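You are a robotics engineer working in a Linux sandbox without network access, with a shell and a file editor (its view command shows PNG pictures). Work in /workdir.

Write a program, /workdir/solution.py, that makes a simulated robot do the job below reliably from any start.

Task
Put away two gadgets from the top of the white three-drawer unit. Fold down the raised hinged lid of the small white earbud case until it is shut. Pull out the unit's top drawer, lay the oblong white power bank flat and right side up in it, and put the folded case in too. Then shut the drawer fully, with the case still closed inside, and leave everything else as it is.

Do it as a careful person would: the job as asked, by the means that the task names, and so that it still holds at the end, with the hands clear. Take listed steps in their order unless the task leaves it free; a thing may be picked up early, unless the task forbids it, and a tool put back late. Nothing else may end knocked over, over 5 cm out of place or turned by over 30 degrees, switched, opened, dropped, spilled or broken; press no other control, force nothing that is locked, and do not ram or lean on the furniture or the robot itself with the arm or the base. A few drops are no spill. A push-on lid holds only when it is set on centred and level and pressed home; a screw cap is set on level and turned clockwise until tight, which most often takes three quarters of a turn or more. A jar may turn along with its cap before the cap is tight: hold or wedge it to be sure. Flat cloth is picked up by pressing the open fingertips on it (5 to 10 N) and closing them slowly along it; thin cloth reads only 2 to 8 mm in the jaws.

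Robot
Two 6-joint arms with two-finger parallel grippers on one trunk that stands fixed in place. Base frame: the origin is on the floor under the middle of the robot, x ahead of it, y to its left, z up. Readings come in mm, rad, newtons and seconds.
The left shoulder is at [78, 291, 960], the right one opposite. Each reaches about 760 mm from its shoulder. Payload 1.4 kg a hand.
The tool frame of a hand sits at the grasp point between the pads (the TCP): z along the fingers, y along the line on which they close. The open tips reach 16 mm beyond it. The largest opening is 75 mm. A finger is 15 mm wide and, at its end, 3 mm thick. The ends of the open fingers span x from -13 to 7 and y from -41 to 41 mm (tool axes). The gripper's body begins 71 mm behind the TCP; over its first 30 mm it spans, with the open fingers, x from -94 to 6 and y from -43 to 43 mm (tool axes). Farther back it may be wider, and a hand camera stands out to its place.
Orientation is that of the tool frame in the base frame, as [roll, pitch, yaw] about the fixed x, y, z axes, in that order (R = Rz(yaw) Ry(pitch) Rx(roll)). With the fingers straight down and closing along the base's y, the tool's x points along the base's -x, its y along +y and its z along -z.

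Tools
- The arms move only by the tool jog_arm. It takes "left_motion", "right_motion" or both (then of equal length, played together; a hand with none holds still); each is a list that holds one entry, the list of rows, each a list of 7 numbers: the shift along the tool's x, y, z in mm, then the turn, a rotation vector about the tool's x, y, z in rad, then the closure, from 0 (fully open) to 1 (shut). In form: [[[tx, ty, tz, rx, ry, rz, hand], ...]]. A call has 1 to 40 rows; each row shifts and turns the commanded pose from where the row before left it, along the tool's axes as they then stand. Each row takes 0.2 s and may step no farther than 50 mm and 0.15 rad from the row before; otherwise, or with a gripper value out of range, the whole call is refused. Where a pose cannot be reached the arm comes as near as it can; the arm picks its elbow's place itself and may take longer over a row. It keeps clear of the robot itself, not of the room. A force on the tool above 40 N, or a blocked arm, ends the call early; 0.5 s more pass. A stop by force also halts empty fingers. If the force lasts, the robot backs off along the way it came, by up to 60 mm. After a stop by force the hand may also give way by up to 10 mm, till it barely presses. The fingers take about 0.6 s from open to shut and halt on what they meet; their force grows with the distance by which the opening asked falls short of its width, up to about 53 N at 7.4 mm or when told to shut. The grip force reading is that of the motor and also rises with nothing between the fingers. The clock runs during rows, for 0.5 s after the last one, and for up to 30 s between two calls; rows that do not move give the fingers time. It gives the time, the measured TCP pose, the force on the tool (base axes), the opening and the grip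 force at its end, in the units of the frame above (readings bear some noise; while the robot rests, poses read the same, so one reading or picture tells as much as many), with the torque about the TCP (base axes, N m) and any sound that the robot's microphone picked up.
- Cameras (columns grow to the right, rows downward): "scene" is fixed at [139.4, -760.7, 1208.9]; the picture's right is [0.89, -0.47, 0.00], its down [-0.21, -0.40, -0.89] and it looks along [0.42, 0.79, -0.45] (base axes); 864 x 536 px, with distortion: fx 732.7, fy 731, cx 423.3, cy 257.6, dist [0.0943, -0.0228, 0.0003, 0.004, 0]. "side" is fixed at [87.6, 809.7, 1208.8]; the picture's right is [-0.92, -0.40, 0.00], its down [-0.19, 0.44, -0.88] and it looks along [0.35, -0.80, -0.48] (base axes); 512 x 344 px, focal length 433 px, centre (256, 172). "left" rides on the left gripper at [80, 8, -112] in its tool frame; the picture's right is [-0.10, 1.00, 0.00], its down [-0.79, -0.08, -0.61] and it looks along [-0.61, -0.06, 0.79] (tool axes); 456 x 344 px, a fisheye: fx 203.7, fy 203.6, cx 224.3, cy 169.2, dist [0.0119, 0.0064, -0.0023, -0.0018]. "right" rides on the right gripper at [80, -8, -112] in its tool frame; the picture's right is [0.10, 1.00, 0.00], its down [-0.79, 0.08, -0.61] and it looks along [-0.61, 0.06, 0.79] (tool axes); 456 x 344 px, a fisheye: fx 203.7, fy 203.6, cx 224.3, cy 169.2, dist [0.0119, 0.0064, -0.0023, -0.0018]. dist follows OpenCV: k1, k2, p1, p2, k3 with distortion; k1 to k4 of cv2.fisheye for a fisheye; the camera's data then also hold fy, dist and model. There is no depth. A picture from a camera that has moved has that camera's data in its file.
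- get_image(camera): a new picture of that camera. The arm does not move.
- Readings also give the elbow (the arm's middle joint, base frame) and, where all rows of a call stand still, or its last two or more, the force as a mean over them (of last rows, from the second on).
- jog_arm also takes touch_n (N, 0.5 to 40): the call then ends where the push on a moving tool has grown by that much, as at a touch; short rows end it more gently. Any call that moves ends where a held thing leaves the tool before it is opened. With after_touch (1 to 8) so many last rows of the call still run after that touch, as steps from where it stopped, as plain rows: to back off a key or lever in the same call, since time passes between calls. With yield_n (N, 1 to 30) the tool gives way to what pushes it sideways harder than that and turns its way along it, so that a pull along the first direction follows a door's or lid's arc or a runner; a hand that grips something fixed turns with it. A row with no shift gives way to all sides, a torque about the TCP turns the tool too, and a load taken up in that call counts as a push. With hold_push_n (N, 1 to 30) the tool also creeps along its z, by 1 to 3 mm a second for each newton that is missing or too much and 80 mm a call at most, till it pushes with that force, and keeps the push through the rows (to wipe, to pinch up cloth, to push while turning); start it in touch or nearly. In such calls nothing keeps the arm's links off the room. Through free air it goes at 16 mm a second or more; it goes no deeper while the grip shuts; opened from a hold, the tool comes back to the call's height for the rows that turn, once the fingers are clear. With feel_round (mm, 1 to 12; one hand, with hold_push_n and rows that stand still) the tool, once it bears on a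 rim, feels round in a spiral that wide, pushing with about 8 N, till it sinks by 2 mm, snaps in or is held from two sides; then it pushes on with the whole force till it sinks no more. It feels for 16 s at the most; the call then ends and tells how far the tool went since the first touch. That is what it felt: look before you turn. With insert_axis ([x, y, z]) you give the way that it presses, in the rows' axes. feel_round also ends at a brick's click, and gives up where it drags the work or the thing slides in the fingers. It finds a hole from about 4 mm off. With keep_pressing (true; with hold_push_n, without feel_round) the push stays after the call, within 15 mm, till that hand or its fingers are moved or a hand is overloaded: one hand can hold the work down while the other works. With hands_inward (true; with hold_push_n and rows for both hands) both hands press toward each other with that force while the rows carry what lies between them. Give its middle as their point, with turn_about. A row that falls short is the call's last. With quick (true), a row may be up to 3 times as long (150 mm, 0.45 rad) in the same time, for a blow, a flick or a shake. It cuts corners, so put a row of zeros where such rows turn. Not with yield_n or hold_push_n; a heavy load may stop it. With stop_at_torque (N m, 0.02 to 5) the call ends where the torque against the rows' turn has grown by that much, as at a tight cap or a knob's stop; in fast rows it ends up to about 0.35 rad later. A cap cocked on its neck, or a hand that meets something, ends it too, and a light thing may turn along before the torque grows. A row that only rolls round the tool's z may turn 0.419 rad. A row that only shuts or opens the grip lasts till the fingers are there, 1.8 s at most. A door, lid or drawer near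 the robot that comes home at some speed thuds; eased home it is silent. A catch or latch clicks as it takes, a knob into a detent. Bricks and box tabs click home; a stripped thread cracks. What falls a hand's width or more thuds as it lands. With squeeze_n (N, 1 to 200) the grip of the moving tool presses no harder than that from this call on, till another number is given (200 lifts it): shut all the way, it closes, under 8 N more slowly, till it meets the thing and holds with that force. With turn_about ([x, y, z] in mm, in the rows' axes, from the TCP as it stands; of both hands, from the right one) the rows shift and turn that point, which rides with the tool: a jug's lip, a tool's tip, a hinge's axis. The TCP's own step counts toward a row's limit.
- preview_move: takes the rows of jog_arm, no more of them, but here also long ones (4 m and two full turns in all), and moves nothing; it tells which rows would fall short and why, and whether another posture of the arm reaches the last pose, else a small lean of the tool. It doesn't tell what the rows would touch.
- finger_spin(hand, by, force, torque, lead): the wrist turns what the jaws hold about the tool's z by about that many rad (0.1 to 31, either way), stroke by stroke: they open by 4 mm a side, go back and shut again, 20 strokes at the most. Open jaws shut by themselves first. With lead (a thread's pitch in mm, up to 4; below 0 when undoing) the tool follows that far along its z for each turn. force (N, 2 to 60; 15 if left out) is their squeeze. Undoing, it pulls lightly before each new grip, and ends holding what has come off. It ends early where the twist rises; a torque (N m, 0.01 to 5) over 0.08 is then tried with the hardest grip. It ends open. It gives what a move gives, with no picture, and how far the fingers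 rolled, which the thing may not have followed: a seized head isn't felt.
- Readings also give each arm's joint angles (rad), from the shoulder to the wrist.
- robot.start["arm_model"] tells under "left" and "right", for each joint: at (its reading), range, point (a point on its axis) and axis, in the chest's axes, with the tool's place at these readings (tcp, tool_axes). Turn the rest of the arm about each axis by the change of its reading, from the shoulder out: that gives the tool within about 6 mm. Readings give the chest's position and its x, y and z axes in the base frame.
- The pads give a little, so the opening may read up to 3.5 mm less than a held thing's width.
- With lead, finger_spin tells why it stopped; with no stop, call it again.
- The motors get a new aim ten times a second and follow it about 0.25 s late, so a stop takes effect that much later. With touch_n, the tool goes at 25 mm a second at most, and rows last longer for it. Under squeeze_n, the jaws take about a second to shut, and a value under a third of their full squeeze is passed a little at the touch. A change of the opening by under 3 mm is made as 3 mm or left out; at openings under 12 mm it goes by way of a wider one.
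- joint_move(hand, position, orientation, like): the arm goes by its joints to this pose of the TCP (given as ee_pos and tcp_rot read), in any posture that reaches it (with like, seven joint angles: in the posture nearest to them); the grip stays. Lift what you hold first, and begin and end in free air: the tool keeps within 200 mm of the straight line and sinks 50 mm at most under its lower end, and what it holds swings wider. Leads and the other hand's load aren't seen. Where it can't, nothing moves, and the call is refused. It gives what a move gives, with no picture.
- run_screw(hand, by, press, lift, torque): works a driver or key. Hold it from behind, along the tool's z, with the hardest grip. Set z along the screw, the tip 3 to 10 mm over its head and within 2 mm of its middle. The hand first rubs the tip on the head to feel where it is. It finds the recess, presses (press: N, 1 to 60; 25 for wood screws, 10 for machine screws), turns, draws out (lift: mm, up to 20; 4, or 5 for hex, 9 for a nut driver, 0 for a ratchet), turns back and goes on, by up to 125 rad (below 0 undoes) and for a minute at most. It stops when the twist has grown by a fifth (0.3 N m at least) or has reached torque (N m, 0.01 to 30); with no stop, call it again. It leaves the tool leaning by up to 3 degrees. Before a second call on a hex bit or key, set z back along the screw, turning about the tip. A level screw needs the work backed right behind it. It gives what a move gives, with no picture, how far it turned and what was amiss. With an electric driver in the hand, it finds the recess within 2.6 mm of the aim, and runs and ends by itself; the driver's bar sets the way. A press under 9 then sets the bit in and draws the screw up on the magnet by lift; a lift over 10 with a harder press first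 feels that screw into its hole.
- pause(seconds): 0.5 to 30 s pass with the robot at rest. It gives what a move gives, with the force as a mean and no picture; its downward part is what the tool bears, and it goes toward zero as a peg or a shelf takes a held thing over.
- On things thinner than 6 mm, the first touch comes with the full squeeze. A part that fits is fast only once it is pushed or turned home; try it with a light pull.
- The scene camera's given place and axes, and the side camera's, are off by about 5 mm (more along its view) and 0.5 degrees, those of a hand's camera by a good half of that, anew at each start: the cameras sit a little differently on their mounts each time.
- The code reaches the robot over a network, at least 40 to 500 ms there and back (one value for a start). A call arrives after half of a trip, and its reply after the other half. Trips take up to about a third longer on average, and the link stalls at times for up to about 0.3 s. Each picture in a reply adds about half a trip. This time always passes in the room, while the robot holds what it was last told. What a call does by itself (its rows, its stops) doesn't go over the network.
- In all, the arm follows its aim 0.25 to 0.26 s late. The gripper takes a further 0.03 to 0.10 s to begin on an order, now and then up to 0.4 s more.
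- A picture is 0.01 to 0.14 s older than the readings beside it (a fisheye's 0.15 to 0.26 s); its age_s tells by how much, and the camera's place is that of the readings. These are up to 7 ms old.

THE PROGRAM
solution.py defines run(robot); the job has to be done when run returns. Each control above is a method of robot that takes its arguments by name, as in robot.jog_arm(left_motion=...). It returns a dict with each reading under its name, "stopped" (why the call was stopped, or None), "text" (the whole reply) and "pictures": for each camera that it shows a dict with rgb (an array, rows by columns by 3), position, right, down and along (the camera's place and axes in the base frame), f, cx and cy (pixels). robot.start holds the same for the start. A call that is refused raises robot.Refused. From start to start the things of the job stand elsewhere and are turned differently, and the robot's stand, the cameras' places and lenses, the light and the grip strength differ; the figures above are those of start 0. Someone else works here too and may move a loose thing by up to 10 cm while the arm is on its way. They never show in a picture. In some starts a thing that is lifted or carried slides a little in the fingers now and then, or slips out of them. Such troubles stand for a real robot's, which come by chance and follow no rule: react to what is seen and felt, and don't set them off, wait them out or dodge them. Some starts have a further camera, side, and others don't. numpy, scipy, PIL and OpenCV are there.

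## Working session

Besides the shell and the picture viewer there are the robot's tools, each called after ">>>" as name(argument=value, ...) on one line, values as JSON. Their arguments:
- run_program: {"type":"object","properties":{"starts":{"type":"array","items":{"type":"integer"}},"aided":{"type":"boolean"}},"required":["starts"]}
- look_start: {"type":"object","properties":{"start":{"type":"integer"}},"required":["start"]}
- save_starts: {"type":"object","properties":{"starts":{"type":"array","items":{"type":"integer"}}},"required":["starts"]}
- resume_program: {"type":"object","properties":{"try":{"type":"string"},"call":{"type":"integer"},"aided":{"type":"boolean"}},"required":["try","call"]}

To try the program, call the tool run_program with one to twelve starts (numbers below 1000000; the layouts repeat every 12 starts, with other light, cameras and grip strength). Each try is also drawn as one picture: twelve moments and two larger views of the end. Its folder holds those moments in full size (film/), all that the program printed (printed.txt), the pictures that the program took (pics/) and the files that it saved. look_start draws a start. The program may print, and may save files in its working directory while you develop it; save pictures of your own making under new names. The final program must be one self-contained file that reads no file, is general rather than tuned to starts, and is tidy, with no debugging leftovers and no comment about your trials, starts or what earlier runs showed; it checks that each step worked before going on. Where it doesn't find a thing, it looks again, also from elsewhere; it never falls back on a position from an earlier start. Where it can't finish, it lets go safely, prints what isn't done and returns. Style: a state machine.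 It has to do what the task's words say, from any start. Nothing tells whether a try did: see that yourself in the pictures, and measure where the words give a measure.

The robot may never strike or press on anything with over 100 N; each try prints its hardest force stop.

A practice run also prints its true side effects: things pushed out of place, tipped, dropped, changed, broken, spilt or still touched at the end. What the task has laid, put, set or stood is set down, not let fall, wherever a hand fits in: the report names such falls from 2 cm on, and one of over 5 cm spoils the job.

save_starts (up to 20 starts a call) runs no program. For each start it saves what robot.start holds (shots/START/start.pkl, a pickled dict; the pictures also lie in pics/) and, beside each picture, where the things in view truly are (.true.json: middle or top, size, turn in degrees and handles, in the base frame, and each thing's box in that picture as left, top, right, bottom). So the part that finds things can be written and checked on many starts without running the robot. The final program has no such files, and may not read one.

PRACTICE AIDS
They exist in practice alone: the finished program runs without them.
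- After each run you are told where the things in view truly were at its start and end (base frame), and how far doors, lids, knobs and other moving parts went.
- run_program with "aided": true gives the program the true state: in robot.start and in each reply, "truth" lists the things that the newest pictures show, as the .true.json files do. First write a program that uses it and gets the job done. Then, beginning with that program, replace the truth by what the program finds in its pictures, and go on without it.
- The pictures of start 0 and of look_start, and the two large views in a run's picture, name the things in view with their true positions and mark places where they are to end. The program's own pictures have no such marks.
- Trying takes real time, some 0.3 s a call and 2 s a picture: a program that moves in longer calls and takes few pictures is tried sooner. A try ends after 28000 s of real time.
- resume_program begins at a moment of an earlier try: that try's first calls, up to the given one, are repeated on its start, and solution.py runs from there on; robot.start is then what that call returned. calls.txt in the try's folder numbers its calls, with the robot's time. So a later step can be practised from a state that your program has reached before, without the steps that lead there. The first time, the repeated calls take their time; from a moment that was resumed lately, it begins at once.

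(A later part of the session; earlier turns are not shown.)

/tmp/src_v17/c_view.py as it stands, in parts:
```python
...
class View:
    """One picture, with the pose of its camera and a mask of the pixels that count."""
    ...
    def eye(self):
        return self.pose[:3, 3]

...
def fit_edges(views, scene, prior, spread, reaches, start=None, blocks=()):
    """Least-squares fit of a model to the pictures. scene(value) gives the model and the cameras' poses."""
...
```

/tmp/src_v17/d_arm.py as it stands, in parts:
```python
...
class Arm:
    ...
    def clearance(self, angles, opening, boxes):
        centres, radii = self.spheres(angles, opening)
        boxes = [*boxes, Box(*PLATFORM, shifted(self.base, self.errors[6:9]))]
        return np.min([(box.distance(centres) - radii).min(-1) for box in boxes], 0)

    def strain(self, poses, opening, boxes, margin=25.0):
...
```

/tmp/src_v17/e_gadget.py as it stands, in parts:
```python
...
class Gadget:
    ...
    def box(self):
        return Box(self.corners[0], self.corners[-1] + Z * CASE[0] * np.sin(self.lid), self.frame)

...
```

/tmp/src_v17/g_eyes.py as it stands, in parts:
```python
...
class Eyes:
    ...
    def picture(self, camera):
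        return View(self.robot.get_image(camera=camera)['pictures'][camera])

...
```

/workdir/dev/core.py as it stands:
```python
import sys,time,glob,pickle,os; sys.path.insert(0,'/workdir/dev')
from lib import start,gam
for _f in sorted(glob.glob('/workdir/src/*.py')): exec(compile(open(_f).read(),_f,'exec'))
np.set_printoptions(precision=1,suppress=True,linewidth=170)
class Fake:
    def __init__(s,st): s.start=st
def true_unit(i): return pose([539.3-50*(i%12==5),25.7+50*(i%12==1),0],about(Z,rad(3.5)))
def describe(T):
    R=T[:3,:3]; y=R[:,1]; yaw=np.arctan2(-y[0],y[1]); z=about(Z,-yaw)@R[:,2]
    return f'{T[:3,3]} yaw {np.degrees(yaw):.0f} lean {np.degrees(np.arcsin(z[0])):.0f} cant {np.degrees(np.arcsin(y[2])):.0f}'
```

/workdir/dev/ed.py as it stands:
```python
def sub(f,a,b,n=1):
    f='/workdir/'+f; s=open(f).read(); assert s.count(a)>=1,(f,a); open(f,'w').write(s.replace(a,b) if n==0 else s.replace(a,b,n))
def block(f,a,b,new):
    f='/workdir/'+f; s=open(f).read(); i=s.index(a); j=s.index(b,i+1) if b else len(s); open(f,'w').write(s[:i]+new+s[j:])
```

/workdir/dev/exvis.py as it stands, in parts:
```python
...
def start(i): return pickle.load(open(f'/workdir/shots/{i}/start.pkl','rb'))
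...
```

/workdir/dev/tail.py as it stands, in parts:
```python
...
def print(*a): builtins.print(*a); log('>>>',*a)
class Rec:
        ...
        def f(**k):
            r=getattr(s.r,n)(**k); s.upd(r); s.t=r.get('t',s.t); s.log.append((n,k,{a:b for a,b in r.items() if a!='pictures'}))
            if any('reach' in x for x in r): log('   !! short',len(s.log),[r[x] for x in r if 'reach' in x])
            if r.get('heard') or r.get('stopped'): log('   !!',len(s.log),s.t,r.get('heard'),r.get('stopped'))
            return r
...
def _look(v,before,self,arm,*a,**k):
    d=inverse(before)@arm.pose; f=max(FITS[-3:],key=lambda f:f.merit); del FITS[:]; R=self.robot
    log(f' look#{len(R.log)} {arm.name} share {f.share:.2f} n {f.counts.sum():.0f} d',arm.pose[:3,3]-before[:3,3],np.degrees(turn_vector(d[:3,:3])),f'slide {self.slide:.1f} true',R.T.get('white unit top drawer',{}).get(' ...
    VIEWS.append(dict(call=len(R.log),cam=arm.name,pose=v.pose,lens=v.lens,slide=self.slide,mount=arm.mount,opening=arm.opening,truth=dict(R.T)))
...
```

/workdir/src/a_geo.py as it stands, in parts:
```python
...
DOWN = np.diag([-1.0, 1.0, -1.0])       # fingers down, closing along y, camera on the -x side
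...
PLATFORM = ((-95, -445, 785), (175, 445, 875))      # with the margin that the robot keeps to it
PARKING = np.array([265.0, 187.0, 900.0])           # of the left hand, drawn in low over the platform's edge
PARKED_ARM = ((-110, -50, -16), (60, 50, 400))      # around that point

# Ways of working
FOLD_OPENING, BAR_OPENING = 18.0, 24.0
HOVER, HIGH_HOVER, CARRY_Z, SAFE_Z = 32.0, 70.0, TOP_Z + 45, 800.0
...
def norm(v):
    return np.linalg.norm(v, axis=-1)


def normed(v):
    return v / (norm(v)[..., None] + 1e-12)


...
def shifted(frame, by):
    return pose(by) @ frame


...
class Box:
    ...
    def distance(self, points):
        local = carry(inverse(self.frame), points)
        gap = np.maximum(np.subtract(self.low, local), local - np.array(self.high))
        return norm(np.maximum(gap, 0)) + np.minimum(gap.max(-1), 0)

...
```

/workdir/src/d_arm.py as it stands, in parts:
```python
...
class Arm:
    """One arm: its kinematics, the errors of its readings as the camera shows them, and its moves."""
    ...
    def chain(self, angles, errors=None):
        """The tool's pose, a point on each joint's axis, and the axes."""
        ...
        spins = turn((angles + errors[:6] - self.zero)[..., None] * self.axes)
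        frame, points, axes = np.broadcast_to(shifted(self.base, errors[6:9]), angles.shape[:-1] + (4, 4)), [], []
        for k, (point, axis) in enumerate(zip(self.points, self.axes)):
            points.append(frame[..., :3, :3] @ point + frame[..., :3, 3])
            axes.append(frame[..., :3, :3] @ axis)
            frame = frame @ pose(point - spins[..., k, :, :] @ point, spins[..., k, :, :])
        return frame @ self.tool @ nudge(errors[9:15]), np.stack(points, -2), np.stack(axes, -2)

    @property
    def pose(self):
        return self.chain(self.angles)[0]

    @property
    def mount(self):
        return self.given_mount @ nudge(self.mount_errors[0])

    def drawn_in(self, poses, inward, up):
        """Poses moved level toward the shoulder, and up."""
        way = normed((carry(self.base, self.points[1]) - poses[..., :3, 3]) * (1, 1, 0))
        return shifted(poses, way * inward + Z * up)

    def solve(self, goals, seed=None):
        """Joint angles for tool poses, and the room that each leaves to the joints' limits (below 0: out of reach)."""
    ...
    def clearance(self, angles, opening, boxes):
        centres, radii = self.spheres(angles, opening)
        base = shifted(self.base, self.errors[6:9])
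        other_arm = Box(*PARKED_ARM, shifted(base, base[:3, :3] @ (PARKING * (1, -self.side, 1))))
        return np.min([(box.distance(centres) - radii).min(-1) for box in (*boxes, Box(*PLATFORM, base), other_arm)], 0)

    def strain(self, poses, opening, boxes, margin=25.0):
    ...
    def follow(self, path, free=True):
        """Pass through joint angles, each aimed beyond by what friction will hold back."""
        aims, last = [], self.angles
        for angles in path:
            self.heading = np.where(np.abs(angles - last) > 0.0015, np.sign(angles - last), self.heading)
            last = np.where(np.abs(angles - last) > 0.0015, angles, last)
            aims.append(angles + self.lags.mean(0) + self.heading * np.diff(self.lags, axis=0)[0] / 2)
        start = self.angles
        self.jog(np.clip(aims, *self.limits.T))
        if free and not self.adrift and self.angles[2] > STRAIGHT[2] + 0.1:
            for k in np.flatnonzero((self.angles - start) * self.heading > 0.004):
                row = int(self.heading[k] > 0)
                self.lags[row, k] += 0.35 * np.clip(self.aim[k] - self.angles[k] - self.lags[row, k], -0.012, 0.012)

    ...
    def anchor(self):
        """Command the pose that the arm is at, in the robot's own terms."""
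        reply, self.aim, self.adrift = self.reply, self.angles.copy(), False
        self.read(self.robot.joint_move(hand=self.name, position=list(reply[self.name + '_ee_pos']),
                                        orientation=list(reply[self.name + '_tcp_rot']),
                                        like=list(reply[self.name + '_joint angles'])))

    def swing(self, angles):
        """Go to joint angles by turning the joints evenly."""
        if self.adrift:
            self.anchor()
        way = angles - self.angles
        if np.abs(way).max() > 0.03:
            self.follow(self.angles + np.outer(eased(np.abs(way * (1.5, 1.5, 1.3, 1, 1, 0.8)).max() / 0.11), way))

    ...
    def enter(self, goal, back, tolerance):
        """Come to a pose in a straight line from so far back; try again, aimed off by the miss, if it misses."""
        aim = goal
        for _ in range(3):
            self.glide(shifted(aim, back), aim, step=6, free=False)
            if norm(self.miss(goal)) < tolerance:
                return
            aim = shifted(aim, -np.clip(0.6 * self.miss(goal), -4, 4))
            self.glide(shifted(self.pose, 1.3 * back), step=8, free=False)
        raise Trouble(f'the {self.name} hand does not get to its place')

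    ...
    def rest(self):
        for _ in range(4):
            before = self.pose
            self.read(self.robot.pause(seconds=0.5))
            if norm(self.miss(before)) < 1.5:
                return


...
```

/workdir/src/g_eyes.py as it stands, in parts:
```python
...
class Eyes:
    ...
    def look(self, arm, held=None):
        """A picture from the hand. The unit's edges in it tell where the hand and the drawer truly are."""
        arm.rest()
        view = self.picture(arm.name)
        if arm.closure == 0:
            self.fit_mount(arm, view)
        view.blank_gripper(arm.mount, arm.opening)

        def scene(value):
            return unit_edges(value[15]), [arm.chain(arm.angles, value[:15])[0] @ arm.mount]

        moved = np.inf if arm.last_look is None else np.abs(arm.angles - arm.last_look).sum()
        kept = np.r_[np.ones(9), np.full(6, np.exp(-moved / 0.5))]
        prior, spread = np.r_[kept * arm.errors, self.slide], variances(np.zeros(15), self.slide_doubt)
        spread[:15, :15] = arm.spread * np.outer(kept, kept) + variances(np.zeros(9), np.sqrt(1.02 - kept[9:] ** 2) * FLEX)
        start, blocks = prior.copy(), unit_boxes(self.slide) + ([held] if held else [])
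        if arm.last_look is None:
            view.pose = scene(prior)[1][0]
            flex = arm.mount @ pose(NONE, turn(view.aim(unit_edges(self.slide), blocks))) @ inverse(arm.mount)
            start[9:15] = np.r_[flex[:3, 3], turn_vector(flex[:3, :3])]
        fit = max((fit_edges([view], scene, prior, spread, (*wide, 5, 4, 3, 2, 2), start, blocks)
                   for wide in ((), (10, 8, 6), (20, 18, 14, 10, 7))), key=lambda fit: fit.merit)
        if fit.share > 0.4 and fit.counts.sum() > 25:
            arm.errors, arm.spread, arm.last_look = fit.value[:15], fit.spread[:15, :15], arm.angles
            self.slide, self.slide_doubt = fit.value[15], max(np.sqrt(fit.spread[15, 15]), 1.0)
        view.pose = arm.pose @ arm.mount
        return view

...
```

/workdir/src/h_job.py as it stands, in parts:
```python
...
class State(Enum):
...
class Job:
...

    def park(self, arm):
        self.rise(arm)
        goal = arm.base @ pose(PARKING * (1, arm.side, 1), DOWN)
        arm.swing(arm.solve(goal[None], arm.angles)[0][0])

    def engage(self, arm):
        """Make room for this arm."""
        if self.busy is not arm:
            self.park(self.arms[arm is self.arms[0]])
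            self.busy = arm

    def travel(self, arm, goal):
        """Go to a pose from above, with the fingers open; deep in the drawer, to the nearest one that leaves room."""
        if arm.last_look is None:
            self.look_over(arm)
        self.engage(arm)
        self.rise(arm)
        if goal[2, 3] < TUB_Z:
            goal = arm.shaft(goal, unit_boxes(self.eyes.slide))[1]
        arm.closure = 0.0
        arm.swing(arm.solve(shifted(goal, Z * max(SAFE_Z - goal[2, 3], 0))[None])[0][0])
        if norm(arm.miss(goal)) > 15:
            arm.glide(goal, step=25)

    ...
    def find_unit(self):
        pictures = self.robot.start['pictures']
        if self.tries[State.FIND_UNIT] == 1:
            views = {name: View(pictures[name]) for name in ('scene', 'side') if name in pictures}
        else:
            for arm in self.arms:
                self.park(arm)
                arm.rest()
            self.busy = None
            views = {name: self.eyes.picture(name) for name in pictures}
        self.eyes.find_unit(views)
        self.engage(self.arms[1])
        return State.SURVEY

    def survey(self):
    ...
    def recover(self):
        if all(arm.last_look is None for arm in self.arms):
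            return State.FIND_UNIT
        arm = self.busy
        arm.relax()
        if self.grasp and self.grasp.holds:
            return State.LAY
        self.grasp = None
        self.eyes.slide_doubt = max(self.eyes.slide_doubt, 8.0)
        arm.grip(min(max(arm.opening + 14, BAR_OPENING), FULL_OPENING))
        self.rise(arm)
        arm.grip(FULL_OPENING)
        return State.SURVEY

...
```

```bash
cd /workdir; cut -c1-200 runs/019_start30/log.txt
```

```text
anchored [0. 0. 0. 0. 0. 0.]
anchored [-0.  0.  0.  0. -0. -0.]
FIND_UNIT #5 t=214.9
SURVEY #6 t=217.9
 look#9 right share 0.82 n 113 d [ 0.7 -6.4  0.5] [ 0.5 -1.9  0.1] slide 213.6 true 214.5
   seen bank 31/4 [-133.9  -67.3  463.8] 57 0 true [-133.7  -68.3  464. ] 238 0 
   seen case 18/8 [-144.8 -112.5  464.7] 56 0 true [-143.3 -110.7  471. ] 58 18 -0.0
PICK #10 t=220.6
DRAW_NEAR #10 t=220.6
  plan left [-87.7   2.3 482.6] yaw -51 lean 30 cant 0 -> [-87.7   2.3 482.6] yaw -51 lean 30 cant 0
  plan left [-96.2 -30.3 483. ] yaw -57 lean 25 cant 0 -> [-96.2 -30.3 483. ] yaw -57 lean 25 cant 0
  plan left [-106.1   -0.4  483.3] yaw -57 lean 15 cant 0 -> [-106.1   -0.4  483.3] yaw -57 lean 15 cant 0
  plan left [-69.5   3.8 480.9] yaw -45 lean 45 cant 0 -> [-69.5   3.8 480.9] yaw -45 lean 45 cant 0
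  plan left [-87.7  27.3 482.6] yaw -51 lean 30 cant 0 -> [-87.7  27.3 482.6] yaw -51 lean 30 cant 0
  plan left [-87.7 -22.7 482.6] yaw -51 lean 30 cant 0 -> [-87.7 -22.7 482.6] yaw -51 lean 30 cant 0
  plan left [-106.1   24.6  483.3] yaw -57 lean 15 cant 0 -> [-106.1   24.6  483.3] yaw -57 lean 15 cant 0
  plan left [-115.6  -31.2  483.2] yaw -63 lean 20 cant -0 -> [-115.6  -31.2  483.2] yaw -63 lean 20 cant -0
  plan left [-115.3   -7.2  483.3] yaw -63 lean 15 cant -0 -> [-115.3   -7.2  483.3] yaw -63 lean 15 cant -0
  plan left [-98.5 -14.1 482.2] yaw -79 lean 35 cant -0 -> [-98.5 -14.1 482.2] yaw -79 lean 35 cant -0
  plan right [-86.2 -17.2 482.6] yaw 49 lean 30 cant 0 -> [-86.2 -17.2 482.6] yaw 49 lean 30 cant 0
  plan left [-118.1  -40.9  483. ] yaw -79 lean 25 cant -0 -> [-118.1  -40.9  483. ] yaw -79 lean 25 cant -0
  drag left [-167.6  -71.3  486.1] yaw -90 lean 40 cant -15 way [27.1 42.3  0. ] end [-117.9  -42.2] 11
 look#14 left share 0.96 n 78 d [-0.2 -8.6 -0.1] [-0.7  0.6 -2.6] slide 213.2 true 214.5
 look#18 left share 1.00 n 3 d [0. 0. 0.] [ 0. -0. -0.] slide 213.2 true 214.5
   seen bank 25/1 [-137.4  -73.2  464. ] 57 0 true [-133.7  -68.3  464. ] 238 0 
  gripped #19 t=272.1 [-142.9  -95.   528.1] F [-3.2, 2.5, 2.9] op 0.0 q3 0.96
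  entered #20 t=275.4 miss [-2.9  0.9  1. ] F [-3.1, 2.9, 4.4] op 0.0 q3 1.06
SURVEY #24 t=287.7
 look#27 left share 0.98 n 83 d [-0.  -0.1 -0.7] [0.1 0.1 0.1] slide 213.2 true 214.5
   seen bank 41/0 [-112.3  -42.   463.3] 40 0 true [-113.   -41.5  464. ] 220 0 
   seen case 32/8 [-143.6 -116.7  463.7] 56 0 true [-143.6 -115.7  464. ] 56 0 -0.0
PICK #28 t=293.2
  plan left [-112.3  -40.5  482.5] yaw -68 lean 25 cant -0 -> [-112.3  -40.5  482.5] yaw -68 lean 25 cant -0
 look#32 left share 1.00 n 10 d [0. 0. 0.] [-0. -0. -0.] slide 213.2 true 214.5
   seen bank 25/0 [-114.3  -46.4  463.1] 40 0 true [-113.   -41.5  464. ] 220 0 
 look#36 left share 1.00 n 4 d [0. 0. 0.] [-0. -0. -0.] slide 213.2 true 214.5
   seen bank 22/0 [-115.2  -46.6  463.3] 40 0 true [-113.   -41.5  464. ] 220 0 
  entered #37 t=314.1 miss [ 0.2 -2.2  0.8] F [-3.4, 2.8, 4.2] op 63.0 q3 0.99
  gripped #38 t=316.2 [-112.5  -50.7  467.1] F [-1.6, 1.8, 1.9] op 34.4 q3 0.98
LAY #38 t=316.2
 look#41 left share 0.00 n 3 d [0. 0. 0.] [-0.  0.  0.] slide 213.2 true 214.8
   held [-119.2  -44.8  483.3] 22 op 34.4 true [-117.9  -39.2  482. ] 204 1 
  pressed True #44 t=324.8 [-109.5  -45.5  466.5] F [-6.9, 5.0, 9.0] op 34.4 q3 0.98
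SURVEY #49 t=334.4
 look#52 left share 0.99 n 83 d [-0.6 -1.1 -0.3] [0.1 0.  0.1] slide 212.9 true 214.8
   seen bank 49/0 [-108.3  -40.1  463.5] 23 0 true [-108.9  -39.7  464. ] 202 0 
   seen case 31/8 [-143.3 -116.1  463.9] 56 0 true [-143.6 -115.7  464. ] 56 0 -0.0
PICK #53 t=339.2
DRAW_NEAR #53 t=339.2
>>> Not done: setting the earbud case down. It has fallen into the drawer where no hand fits in.
SURVEY #53 t=339.2
 look#56 left share 0.99 n 83 d [0.6 0.1 0.7] [ 0.1 -0.1 -0.1] slide 212.4 true 214.8
   seen bank 49/0 [-107.7  -40.7  463.3] 23 0 true [-108.9  -39.7  464. ] 202 0 
   seen case 31/7 [-142.9 -117.   463.6] 56 0 true [-143.6 -115.7  464. ] 56 0 -0.0
SHUT_DRAWER #57 t=345.7
  plan left [-248.    10.   584.6] yaw -90 lean -5 cant 15 -> [-35.6  10.  584.6] yaw -90 lean 0 cant 20 0
   !! short 58 ['row 11 (row 11: the arm would meet the other arm; short by 7.0 mm and 0.07 rad)']
 look#61 left share 0.80 n 79 d [2.7 5.6 0.5] [ 0.6  0.  -0.4] slide 213.3 true 214.8
 look#65 left share 0.78 n 77 d [2.4 0.4 0.7] [-0.5 -0.2  0.1] slide 214.5 true 217.1
>>> SHUT_DRAWER: the left hand does not get to its place
RECOVER #73 t=401.4
SURVEY #77 t=408.9
 look#81 left share 0.67 n 83 d [ 0.  -2.5  1.5] [0.1 0.  0.1] slide 219.9 true 240.0
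SHUT_DRAWER #81 t=413.0
  plan right [-255.5   10.   584.6] yaw 90 lean 0 cant -15 -> [-35.6  10.  584.6] yaw 90 lean 10 cant -25 0
   !! short 83 ['row 18 (row 18: the arm would meet the other arm; short by 18.0 mm and 0.105 rad)']
 look#86 right share 0.80 n 98 d [19.9 -6.9 -1.9] [-0.6 -0.8 -0.3] slide 224.2 true 240.0
 look#90 right share 0.99 n 73 d [-3.5 -4.2 -0.2] [ 0.1  0.4 -0.2] slide 224.9 true 240.0
>>> SHUT_DRAWER: the right hand does not get to its place
RECOVER #96 t=454.1
SURVEY #100 t=460.9
 look#104 right share 0.74 n 113 d [-1.6  3.5  1.9] [-0.1 -0.1  0.1] slide 227.3 true 232.8
SHUT_DRAWER #104 t=465.5
  plan left [-233.8   10.   649.4] yaw -90 lean 0 cant 0 -> [-126.5   10.   649.4] yaw -90 lean 0 cant 0 120
   !! short 106 ['row 19 (row 19: the arm would meet the other arm; short by 9.0 mm and 0.052 rad)']
 look#109 left share 0.73 n 104 d [ 1.6 -0.9 -2.7] [-0.  -0.2 -0.2] slide 229.3 true 232.8
 look#113 left share 0.78 n 81 d [-0.   0.7 -0.6] [-0.1  0.   0.1] slide 229.9 true 232.8
  entered #118 t=498.4 miss [1.3 2.7 1.9] F [-1.6, 1.3, 2.7] op 24.1 q3 1.67
  gripped #119 t=500.3 [-237.2   16.2  634.7] F [-0.9, 2.5, 2.8] op 12.4 q3 1.67
   !! short 122 ["row 1 (row 1: the arm can't take that pose from this posture; short by 0.0 mm and 0.087 rad)"]
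 look#126 left share 0.67 n 69 d [-0.5 -0.8  1.1] [ 0.2  0.2 -0.1] slide 135.9 true 138.7
SURVEY #126 t=512.3
 look#131 left share 0.98 n 123 d [-0.8 -1.1  1.7] [0.2 0.4 0.3] slide 137.6 true 138.7
SHUT_DRAWER #131 t=520.0
  plan left [-173.2   10.   584.6] yaw -90 lean 0 cant 20 -> [-35.6  10.  584.6] yaw -90 lean 0 cant 20 0
   !! short 132 ['row 14 (row 14: the arm would meet the other arm; short by 8.0 mm and 0.105 rad)']
 look#135 left share 0.74 n 92 d [-0.9  2.3 -0.8] [ 0.  -0.3 -0.2] slide 137.5 true 138.7
 look#139 left share 0.72 n 71 d [-0.2 -0.5  0.2] [-0.1 -0.2  0.1] slide 137.4 true 138.7
>>> SHUT_DRAWER: the left hand does not get to its place
RECOVER #145 t=559.5
SURVEY #149 t=566.6
 look#153 left share 0.96 n 99 d [1.5 0.1 1.3] [-0.   0.2  0.1] slide 128.7 true 129.2
SHUT_DRAWER #153 t=570.7
  plan left [-164.3   10.   584.6] yaw -90 lean 0 cant 20 -> [-35.6  10.  584.6] yaw -90 lean 0 cant 20 0
   !! short 154 ['row 14 (row 14: the arm would meet the other arm; short by 7.0 mm and 0.087 rad)']
 look#157 left share 0.77 n 90 d [-0.8  1.2 -1. ] [ 0.1 -0.1 -0.3] slide 128.5 true 129.2
 look#161 left share 0.77 n 73 d [-0.8 -1.2  0.2] [-0.2 -0.2  0.1] slide 128.1 true 129.2
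  entered #164 t=598.9 miss [0.6 0.3 3.4] F [-4.1, 3.6, 5.9] op 23.9 q3 1.54
  gripped #165 t=600.8 [-154.5   13.4  573.6] F [-3.0, 1.5, 3.9] op 13.0 q3 1.53
  pressed True #172 t=614.3 [-28.7  14.9 573.2] F [-9.9, 0.7, 7.0] op 12.2 q3 0.86
 look#178 left share 0.84 n 141 d [-1.3 -0.6 -0.3] [0.2 0.1 0.1] slide 2.7 true 2.6
SURVEY #178 t=622.8
 look#183 left share 0.87 n 201 d [1.1 3.1 0.3] [-0.4  0.1 -0.3] slide 2.5 true 2.6
SHUT_DRAWER #183 t=631.1
  plan left [-38.1  10.  584.6] yaw -90 lean 0 cant 20 -> [-35.6  10.  584.6] yaw -90 lean 0 cant 20 0
 look#187 left share 0.76 n 141 d [-0.8  1.5 -1.5] [ 0.4 -0.1 -0. ] slide 2.1 true 2.6
 look#191 left share 0.71 n 129 d [-2.5 -1.7 -0.7] [ 0.1 -0.1  0.2] slide 2.3 true 2.6
  entered #192 t=651.1 miss [-0.2  0.3 -0.5] F [-5.8, 3.5, 2.9] op 23.7 q3 0.98
  gripped #193 t=653.4 [-31.9  13.7 569.3] F [2.6, -3.5, 0.3] op 9.4 q3 0.96
  pressed True #198 t=661.0 [-28.7  14.6 568.4] F [-8.7, 4.0, 5.9] op 9.4 q3 0.85
 look#204 left share 0.68 n 134 d [ 1.2  1.9 -0.3] [-0.   0.1 -0.2] slide -0.3 true -0.0
SURVEY #204 t=669.0
 look#208 left share 0.88 n 204 d [0.9 0.5 0.1] [-0.3  0.2  0.3] slide -0.4 true -0.0
FINISH #208 t=677.4
```

View /workdir/runs/019_start30/film.png

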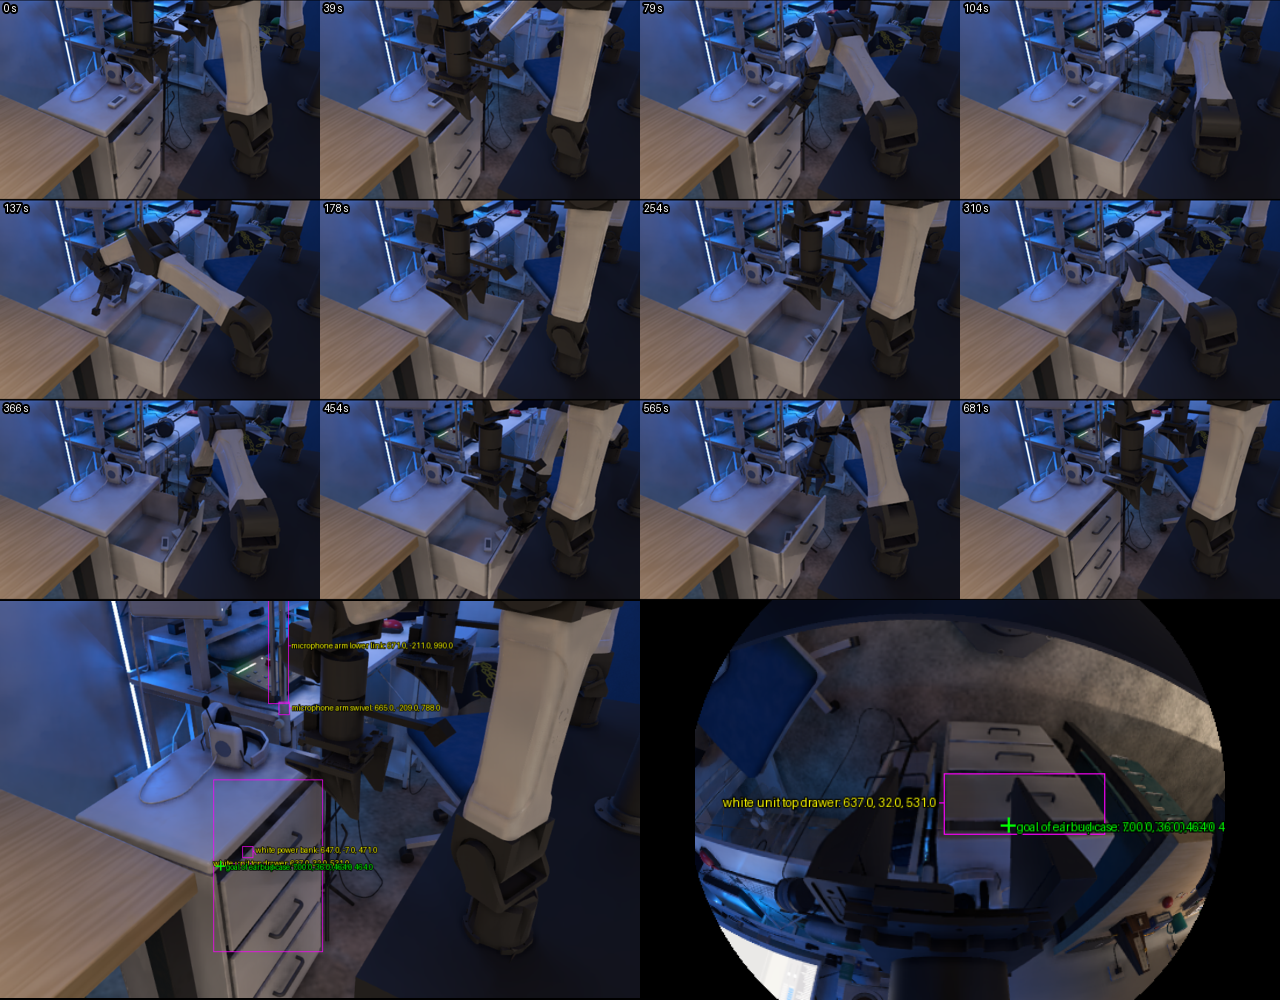

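```bash
cd /workdir; cat > dev/t_park.py <<'E'
import sys; sys.path.insert(0,'dev')
from core import *
a=Arm(Fake(start(29)),'right'); l=Arm(Fake(start(29)),'left')
mic=np.array([(360,-266,1277),(335,-271,1241),(315,-275,1234),(295,-280,1237),(265,-287,1261),(262,-287,1297),(190,-304,1314),(216,-298,1312),(216,-260,1312)],float)
def pts(q):
    tool,p,ax=a.chain(np.array(q,float)); e,w=p[2],p[3]; u=normed(w-e); rise=np.cross(u,ax[2])
    # top line of the forearm from the corner to the wrist
    return tool,e,w,u,rise
t,e,w,u,rise=pts([0.03,0.248,2.18,0.709,1.574,0.028]); c=np.array([242,-290,1260.])-e; print('corner',c@u,c@rise,norm(w-e)); c2=np.array([362,-290,1095.])-e; print(c2@u,c2@rise)
def clear(q):
    t,e,w,u,rise=pts(q); A=e+u*(c@pts([0.03,0.248,2.18,0.709,1.574,0.028])[3])+rise*(c@pts([0.03,0.248,2.18,0.709,1.574,0.028])[4]-30); B=w+rise*8
    L=np.vstack([A+np.outer(np.linspace(0,1,15),B-A),e+np.outer(np.linspace(0,1,5),A-e)])
    return min(norm(mic[:,None]+d-L).min() for d in ((0,0,0),(50,0,0),(50,50,0)))-33
def path(*qs):
    return min(clear(np.array(p)+s*(np.array(q)-p)) for p,q in zip(qs,qs[1:]) for s in np.linspace(0,1,25))
view=[0.75,0.56,1.7,0.7,1.6,0.4]; st=[0.464,0.531,1.435,1.169,1.567,0.466]; old=a.solve(pose(a.points[1]+(215,0,-35),DOWN)[None])[0][0]
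print('old',old,path(view,old),path(old,[0.51,0.967,1.108,0.735,1.714,0.483]),'test',path(st,[0.03,0.248,2.18,0.709,1.574,0.028]))
for q in ([-0.1,2.2,0.7],[-0.2,2.25,0.7],[-0.2,2.35,0.55],[-0.3,2.35,0.6]):
    P=lambda z:[z,*q,1.57,0]
    print(q,describe(a.chain(np.array(P(-0.2)))[0]),describe(a.chain(np.array(P(0.6)))[0]),round(path(view,P(.6),P(-.2))),round(path(P(.6),[0.51,0.967,1.108,0.735,1.714,0.483])),round(path(P(.6),[0.3,1.2,0.7,0.735,1.714,0.483])),round(path(st,view)),round(path(st,P(.6))),a.clearance(np.array(P(.6)),75,[]).round())
print(l.solve(pose(l.points[1]+(215,-100,-35),DOWN)[None])[0][0]*10,a.solve(pose(a.points[1]+(215,100,-35),DOWN)[None])[0][0]*10)
for i in list(range(24))+[100,1001,5002]:
    b=Arm(Fake(start(i)),'right'); print(i,round(clear(b.angles)),round(path(b.angles,view)),end=' | ')
E
python3 - <<'E'
import sys; sys.path.insert(0,'/workdir/dev')
from ed import *
sub('src/d_arm.py','''        base = shifted(self.base, self.errors[6:9])
        other_arm = Box(*PARKED_ARM, shifted(base, base[:3, :3] @ (PARKING * (1, -self.side, 1))))
        return np.min([(box.distance(centres) - radii).min(-1) for box in (*boxes, Box(*PLATFORM, base), other_arm)], 0)
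''','''        boxes = [*boxes, Box(*PLATFORM, shifted(self.base, self.errors[6:9]))]
        return np.min([(box.distance(centres) - radii).min(-1) for box in boxes], 0)
''')
block('src/a_geo.py','PARKING =','\n# Ways of working','')
E
python3 dev/t_park.py
```

```text
Traceback (most recent call last):
  File "/workdir/dev/t_park.py", line 3, in <module>
    a=Arm(Fake(start(29)),'right'); l=Arm(Fake(start(29)),'left')
               ~~~~~^^^^
  File "/workdir/dev/lib.py", line 28, in start
    def start(i): return pickle.load(open(f'/workdir/shots/{i}/start.pkl','rb'))
                                     ~~~~^^^^^^^^^^^^^^^^^^^^^^^^^^^^^^^^^^^^^^
FileNotFoundError: [Errno 2] No such file or directory: '/workdir/shots/29/start.pkl'
```

```bash
cd /workdir; sed -i 's/start(29)/start(5)/g; s/^from core import \*/from core import *\nnp.set_printoptions(precision=2)/' dev/t_park.py; python3 dev/t_park.py; sed -n 28,42p src/a_geo.py
```

```text
corner 53.92575387860485 92.45251150845705 252.26916637979886
247.22473718331224 27.27664567028431
old [0.03 0.05 2.   1.1  1.57 0.03] 0.4721089582121749 -11.980149465534904 test 3.144214113243706
[-0.1, 2.2, 0.7] [ 328.95 -354.35  909.52] yaw -11 lean 20 cant 0 [ 286.41 -144.87  909.52] yaw 34 lean 20 cant 0 33 38 29 34 31 93.0
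[-0.2, 2.25, 0.7] [ 318.37 -352.2   920.  ] yaw -11 lean 22 cant 0 [ 277.5  -150.96  920.  ] yaw 34 lean 22 cant 0 39 37 26 34 29 92.0
[-0.2, 2.35, 0.55] [ 322.96 -353.14  898.68] yaw -11 lean 25 cant 0 [ 281.37 -148.31  898.68] yaw 34 lean 25 cant 0 53 39 27 34 31 73.0
[-0.3, 2.35, 0.6] [ 316.44 -351.81  919.76] yaw -11 lean 28 cant 0 [ 275.87 -152.07  919.76] yaw 34 lean 28 cant 0 53 36 25 34 28 87.0
[ 3.75  1.21 19.17 11.03 15.71  3.75] [ 3.72  1.21 19.17 11.03 15.71  3.72]
0 48 48 | 1 26 26 | 2 44 44 | 3 22 22 | 4 26 26 | 5 31 31 | 6 23 23 | 7 33 33 | 8 38 38 | 9 28 28 | 10 29 29 | 11 26 26 | 12 24 24 | 13 29 29 | 14 19 19 | 15 31 31 | 16 18 18 | 17 29 29 | 18 38 38 | 19 29 29 | 20 35 35 | 21 30 30 | 22 18 18 | 23 35 35 | 100 28 28 | 1001 40 40 | 5002 28 28 | BANK, DISPLAY = np.array([35.0, 85.0, 14.0]), np.array([19.6, 49.8])
CASE, TRAY_HEIGHT, WALL, LID_THICKNESS = np.array([46.0, 60.0, 22.0]), 18.0, 3.0, 4.0

# Shape of the robot
FULL_OPENING = 75.0
FINGERTIP = np.array([4.0, 0.0, 16.0])
PLATFORM = ((-95, -445, 785), (175, 445, 875))      # with the margin that the robot keeps to it

# Ways of working
FOLD_OPENING, BAR_OPENING = 18.0, 24.0
HOVER, HIGH_HOVER, CARRY_Z, SAFE_Z = 32.0, 70.0, TOP_Z + 45, 800.0
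SHUT_SLIDE, WIDE_SLIDE, NEAR_X = 2.5, 190.0, 55.0
HANDHOLDS = BAR, np.array([np.mean(FRONT_X), BAR[1], FRONT_Z[1] + 2])       # the handle, the top of the front
```

```bash
cd /workdir; cat > /tmp/e4.py <<'E'
import sys; sys.path.insert(0,'dev')
from ed import *
D='src/d_arm.py'; P='src/f_plan.py'; J='src/h_job.py'; G='src/a_geo.py'; E='src/g_eyes.py'
sub(D,'''FLEX =''','''FOLDED = np.array([0.6, -0.2, 2.35, 0.55, 1.57, 0])     # drawn in, so that it sweeps little room as it turns aside
PARKED = np.r_[-0.2, FOLDED[1:]]
FLEX =''')
sub(D,'''    @property
    def mount(self):''','''    @property
    def parked(self):
        return np.abs(self.angles - PARKED).max() < 0.2

    @property
    def mount(self):''')
sub(D,'''        aims, last = [], self.angles
''','''        if free and self.adrift:
            self.anchor()
        aims, last = [], self.angles
''')
sub(D,'''        if self.adrift:
            self.anchor()
        way = angles''','''        way = angles''')
sub(D,'''        aim = goal
        for _ in range(3):
''','''        aim = goal
        for _ in range(3):
            if self.adrift:
                self.anchor()
''')
block(J,'    def park(','    def travel(','''    def park(self, arm):
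        if not arm.parked:
            self.rise(arm)
            arm.swing(FOLDED)
            arm.swing(PARKED)

    def engage(self, arm):
        """Make room for this arm, and turn it toward the work."""
        if self.busy is not arm:
            self.park(self.arms[arm is self.arms[0]])
            self.busy = arm
        if arm.parked:
            arm.swing(FOLDED)

''')
block(J,'''        if self.tries[State.FIND_UNIT] == 1:''','''        self.eyes.find_unit(views)''','''        views = {name: View(pictures[name]) for name in ('scene', 'side') if name in pictures}
        if self.tries[State.FIND_UNIT] > 1:
            fixed = list(views)
            for arm in self.arms:
                self.engage(arm)
                arm.swing(FOLDED)
                arm.rest()
                views[arm.name] = self.eyes.picture(arm.name)
            self.park(self.busy)
            views.update({name: self.eyes.picture(name) for name in fixed})
''')
sub(E,'''        fit = max((fit_edges([view], scene, prior, spread, (*wide, 5, 4, 3, 2, 2), start, blocks)
                   for wide in ((), (10, 8, 6), (20, 18, 14, 10, 7))), key=lambda fit: fit.merit)
''','''        trials = [((), 0), ((10, 8, 6), 0), ((20, 18, 14, 10, 7), 0)]       # reaches in pixels, shift of the drawer
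        if self.slide_doubt > 5:
            trials += [((), k * self.slide_doubt) for k in (-3, -2, -1, 1, 2, 3)]
        fit = max((fit_edges([view], scene, prior, spread, (*wide, 5, 4, 3, 2, 2), start + shift * np.eye(16)[15], blocks)
                   for wide, shift in trials), key=lambda fit: fit.merit)
''')
sub(J,'max(self.eyes.slide_doubt, 8.0)','max(self.eyes.slide_doubt, 10.0)')
sub('dev/tail.py','max(FITS[-3:],key','max([f for f in FITS if len(f.value)==16],key')
E
python3 /tmp/e4.py; dev/build.sh tail
```

```text
1519 solution.py
```

>>> run_program(starts=[29,37], aided=true)

```text
start 29: the program ran to its end; ended at 467 s after 227 calls; force stops 0; side effects: none; picture: runs/020_start29/film.png
truly, at the start (base frame, mm): earbud case lid middle [569.0, -40.0, 741.0], turned to 100.0 degrees (shut 0.0, open 100.0); white unit top drawer middle [575.0, 31.0, 531.0], slid to 12.0 (shut 0.0, open 240.0); white power bank middle [550.0, 80.0, 707.0], turned -90.0 degrees; earbud case middle [540.0, -40.0, 709.0], turned -90.0 degrees; microphone arm lower link middle [621.0, -210.0, 990.0], turned to 0.0 degrees (shut -10.0, open 25.0); microphone arm swivel middle [615.0, -209.0, 788.0], turned to 0.0 degrees (shut -50.0, open 35.0); white gaming headset middle [685.0, -98.0, 783.0], turned -90.0 degrees; microphone cable middle [312.0, -268.0, 1264.0]; microphone cable to the interface middle [722.0, -243.0, 758.0]; audio interface dim key middle [722.0, -307.0, 788.0], slid to -0.0 (shut 0.0, open 2.0); audio interface low cut key middle [755.0, -305.0, 796.0], slid to -0.0 (shut 0.0, open 2.0); headset cable middle [718.0, 83.0, 705.0]
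truly, at the end (base frame, mm): earbud case lid middle [610.0, 56.0, 485.0], turned to -0.0 degrees (shut 0.0, open 100.0); white unit top drawer middle [587.0, 32.0, 531.0], slid to -0.0 (shut 0.0, open 240.0); white power bank middle [612.0, -67.0, 471.0], turned -87.0 degrees; white unit top drawer top [650.0, 36.0, 464.0], turned -87.0 degrees; earbud case middle [610.0, 56.0, 473.0], turned -11.0 degrees; microphone arm swivel middle [615.0, -209.0, 788.0], turned to 0.0 degrees (shut -50.0, open 35.0); microphone arm lower link middle [621.0, -210.0, 990.0], turned to 0.0 degrees (shut -10.0, open 25.0); microphone cable middle [312.0, -268.0, 1264.0]; headphone plug middle [684.0, -426.0, 765.0], turned -88.0 degrees; audio interface dim key middle [722.0, -307.0, 788.0], slid to -0.0 (shut 0.0, open 2.0); audio interface monitor knob middle [734.0, -406.0, 797.0], turned to 180.0 degrees (shut 0.0, open 270.0); microphone cable to the interface middle [722.0, -243.0, 758.0]; audio interface low cut key middle [755.0, -305.0, 796.0], slid to -0.0 (shut 0.0, open 2.0)
truly, parts that move: earbud case lid turns from 0 (shut) to 100 (open) degrees: 100 at the start, -0 to 100 on the way, -0 at the end; white unit top drawer slides from 0 (shut) to 240 (open) mm: 12 at the start, -0 to 227.3 on the way, -0 at the end; microphone arm lower link turns from -10 (shut) to 25 (open) degrees: 0 at the start, 0 to 0 on the way, 0 at the end; microphone arm swivel turns from -50 (shut) to 35 (open) degrees: 0 at the start, 0 to 0 on the way, 0 at the end; audio interface dim key slides from 0 (shut) to 2 (open) mm: -0 at the start, -0 to -0 on the way, -0 at the end; audio interface low cut key slides from 0 (shut) to 2 (open) mm: -0 at the start, -0 to -0 on the way,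 -0 at the end; audio interface phantom key slides from 0 (shut) to 2 (open) mm: -0 at the start, -0 to -0 on the way, -0 at the end; audio interface monitor knob turns from 0 (shut) to 270 (open) degrees: 180 at the start, 180 to 180 on the way, 180 at the end

start 37: the simulator could not run this start; take another
```

```bash
cd /workdir; grep -E "^[A-Z]|!!|plan|>>>" runs/020_start29/log.txt | cut -c1-170
```

```text
FIND_UNIT #0 t=0
   !! 1 4.0 thud None
SURVEY #2 t=7.5
FOLD_LID #7 t=10.7
  plan right [ 82.5 -72.2 768.6] yaw -5 lean 35 cant -0
   !! 16 37.4 thud None
SURVEY #18 t=40.9
OPEN_DRAWER #24 t=45.8
  plan left [-47.4  10.  584.6] yaw -90 lean -5 cant 20 -> [-195.6   10.   584.6] yaw -90 lean -5 cant 15 160
SURVEY #50 t=103.2
OPEN_DRAWER #56 t=111.7
  plan left [-189.1   10.   584.6] yaw -90 lean -5 cant 15 -> [-205.6   10.   584.6] yaw -90 lean -10 cant 15 170.0
SURVEY #75 t=150.5
OPEN_DRAWER #81 t=158.9
  plan left [-167.2   10.   649.4] yaw -90 lean 0 cant 0 -> [-236.5   10.   649.4] yaw -90 lean 0 cant 0 230.0
SURVEY #100 t=199.6
PICK #106 t=207.8
  plan left [ 63.9  52.5 718.5] yaw -94 lean 30 cant -0 -> [-112.9  -97.8  482.9] yaw -90 lean 30 cant 0
LAY #115 t=232.6
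SURVEY #133 t=265.9
PICK #138 t=271.5
  plan right [ 45.1 -69.1 720.4] yaw -4 lean 20 cant 0 -> [-112.9   19.8  483.4] yaw 75 lean 20 cant 0
LAY #150 t=307.7
SURVEY #168 t=342.6
SHUT_DRAWER #173 t=347.7
  plan left [-230.1   10.   649.4] yaw -90 lean 0 cant 0 -> [-126.5   10.   649.4] yaw -90 lean 0 cant 0 120
SURVEY #193 t=395.5
SHUT_DRAWER #197 t=404.1
  plan left [-168.1   10.   584.6] yaw -90 lean -5 cant 20 -> [-35.6  10.  584.6] yaw -90 lean -5 cant 20 0
SURVEY #221 t=449.9
FINISH #225 t=459.3
```

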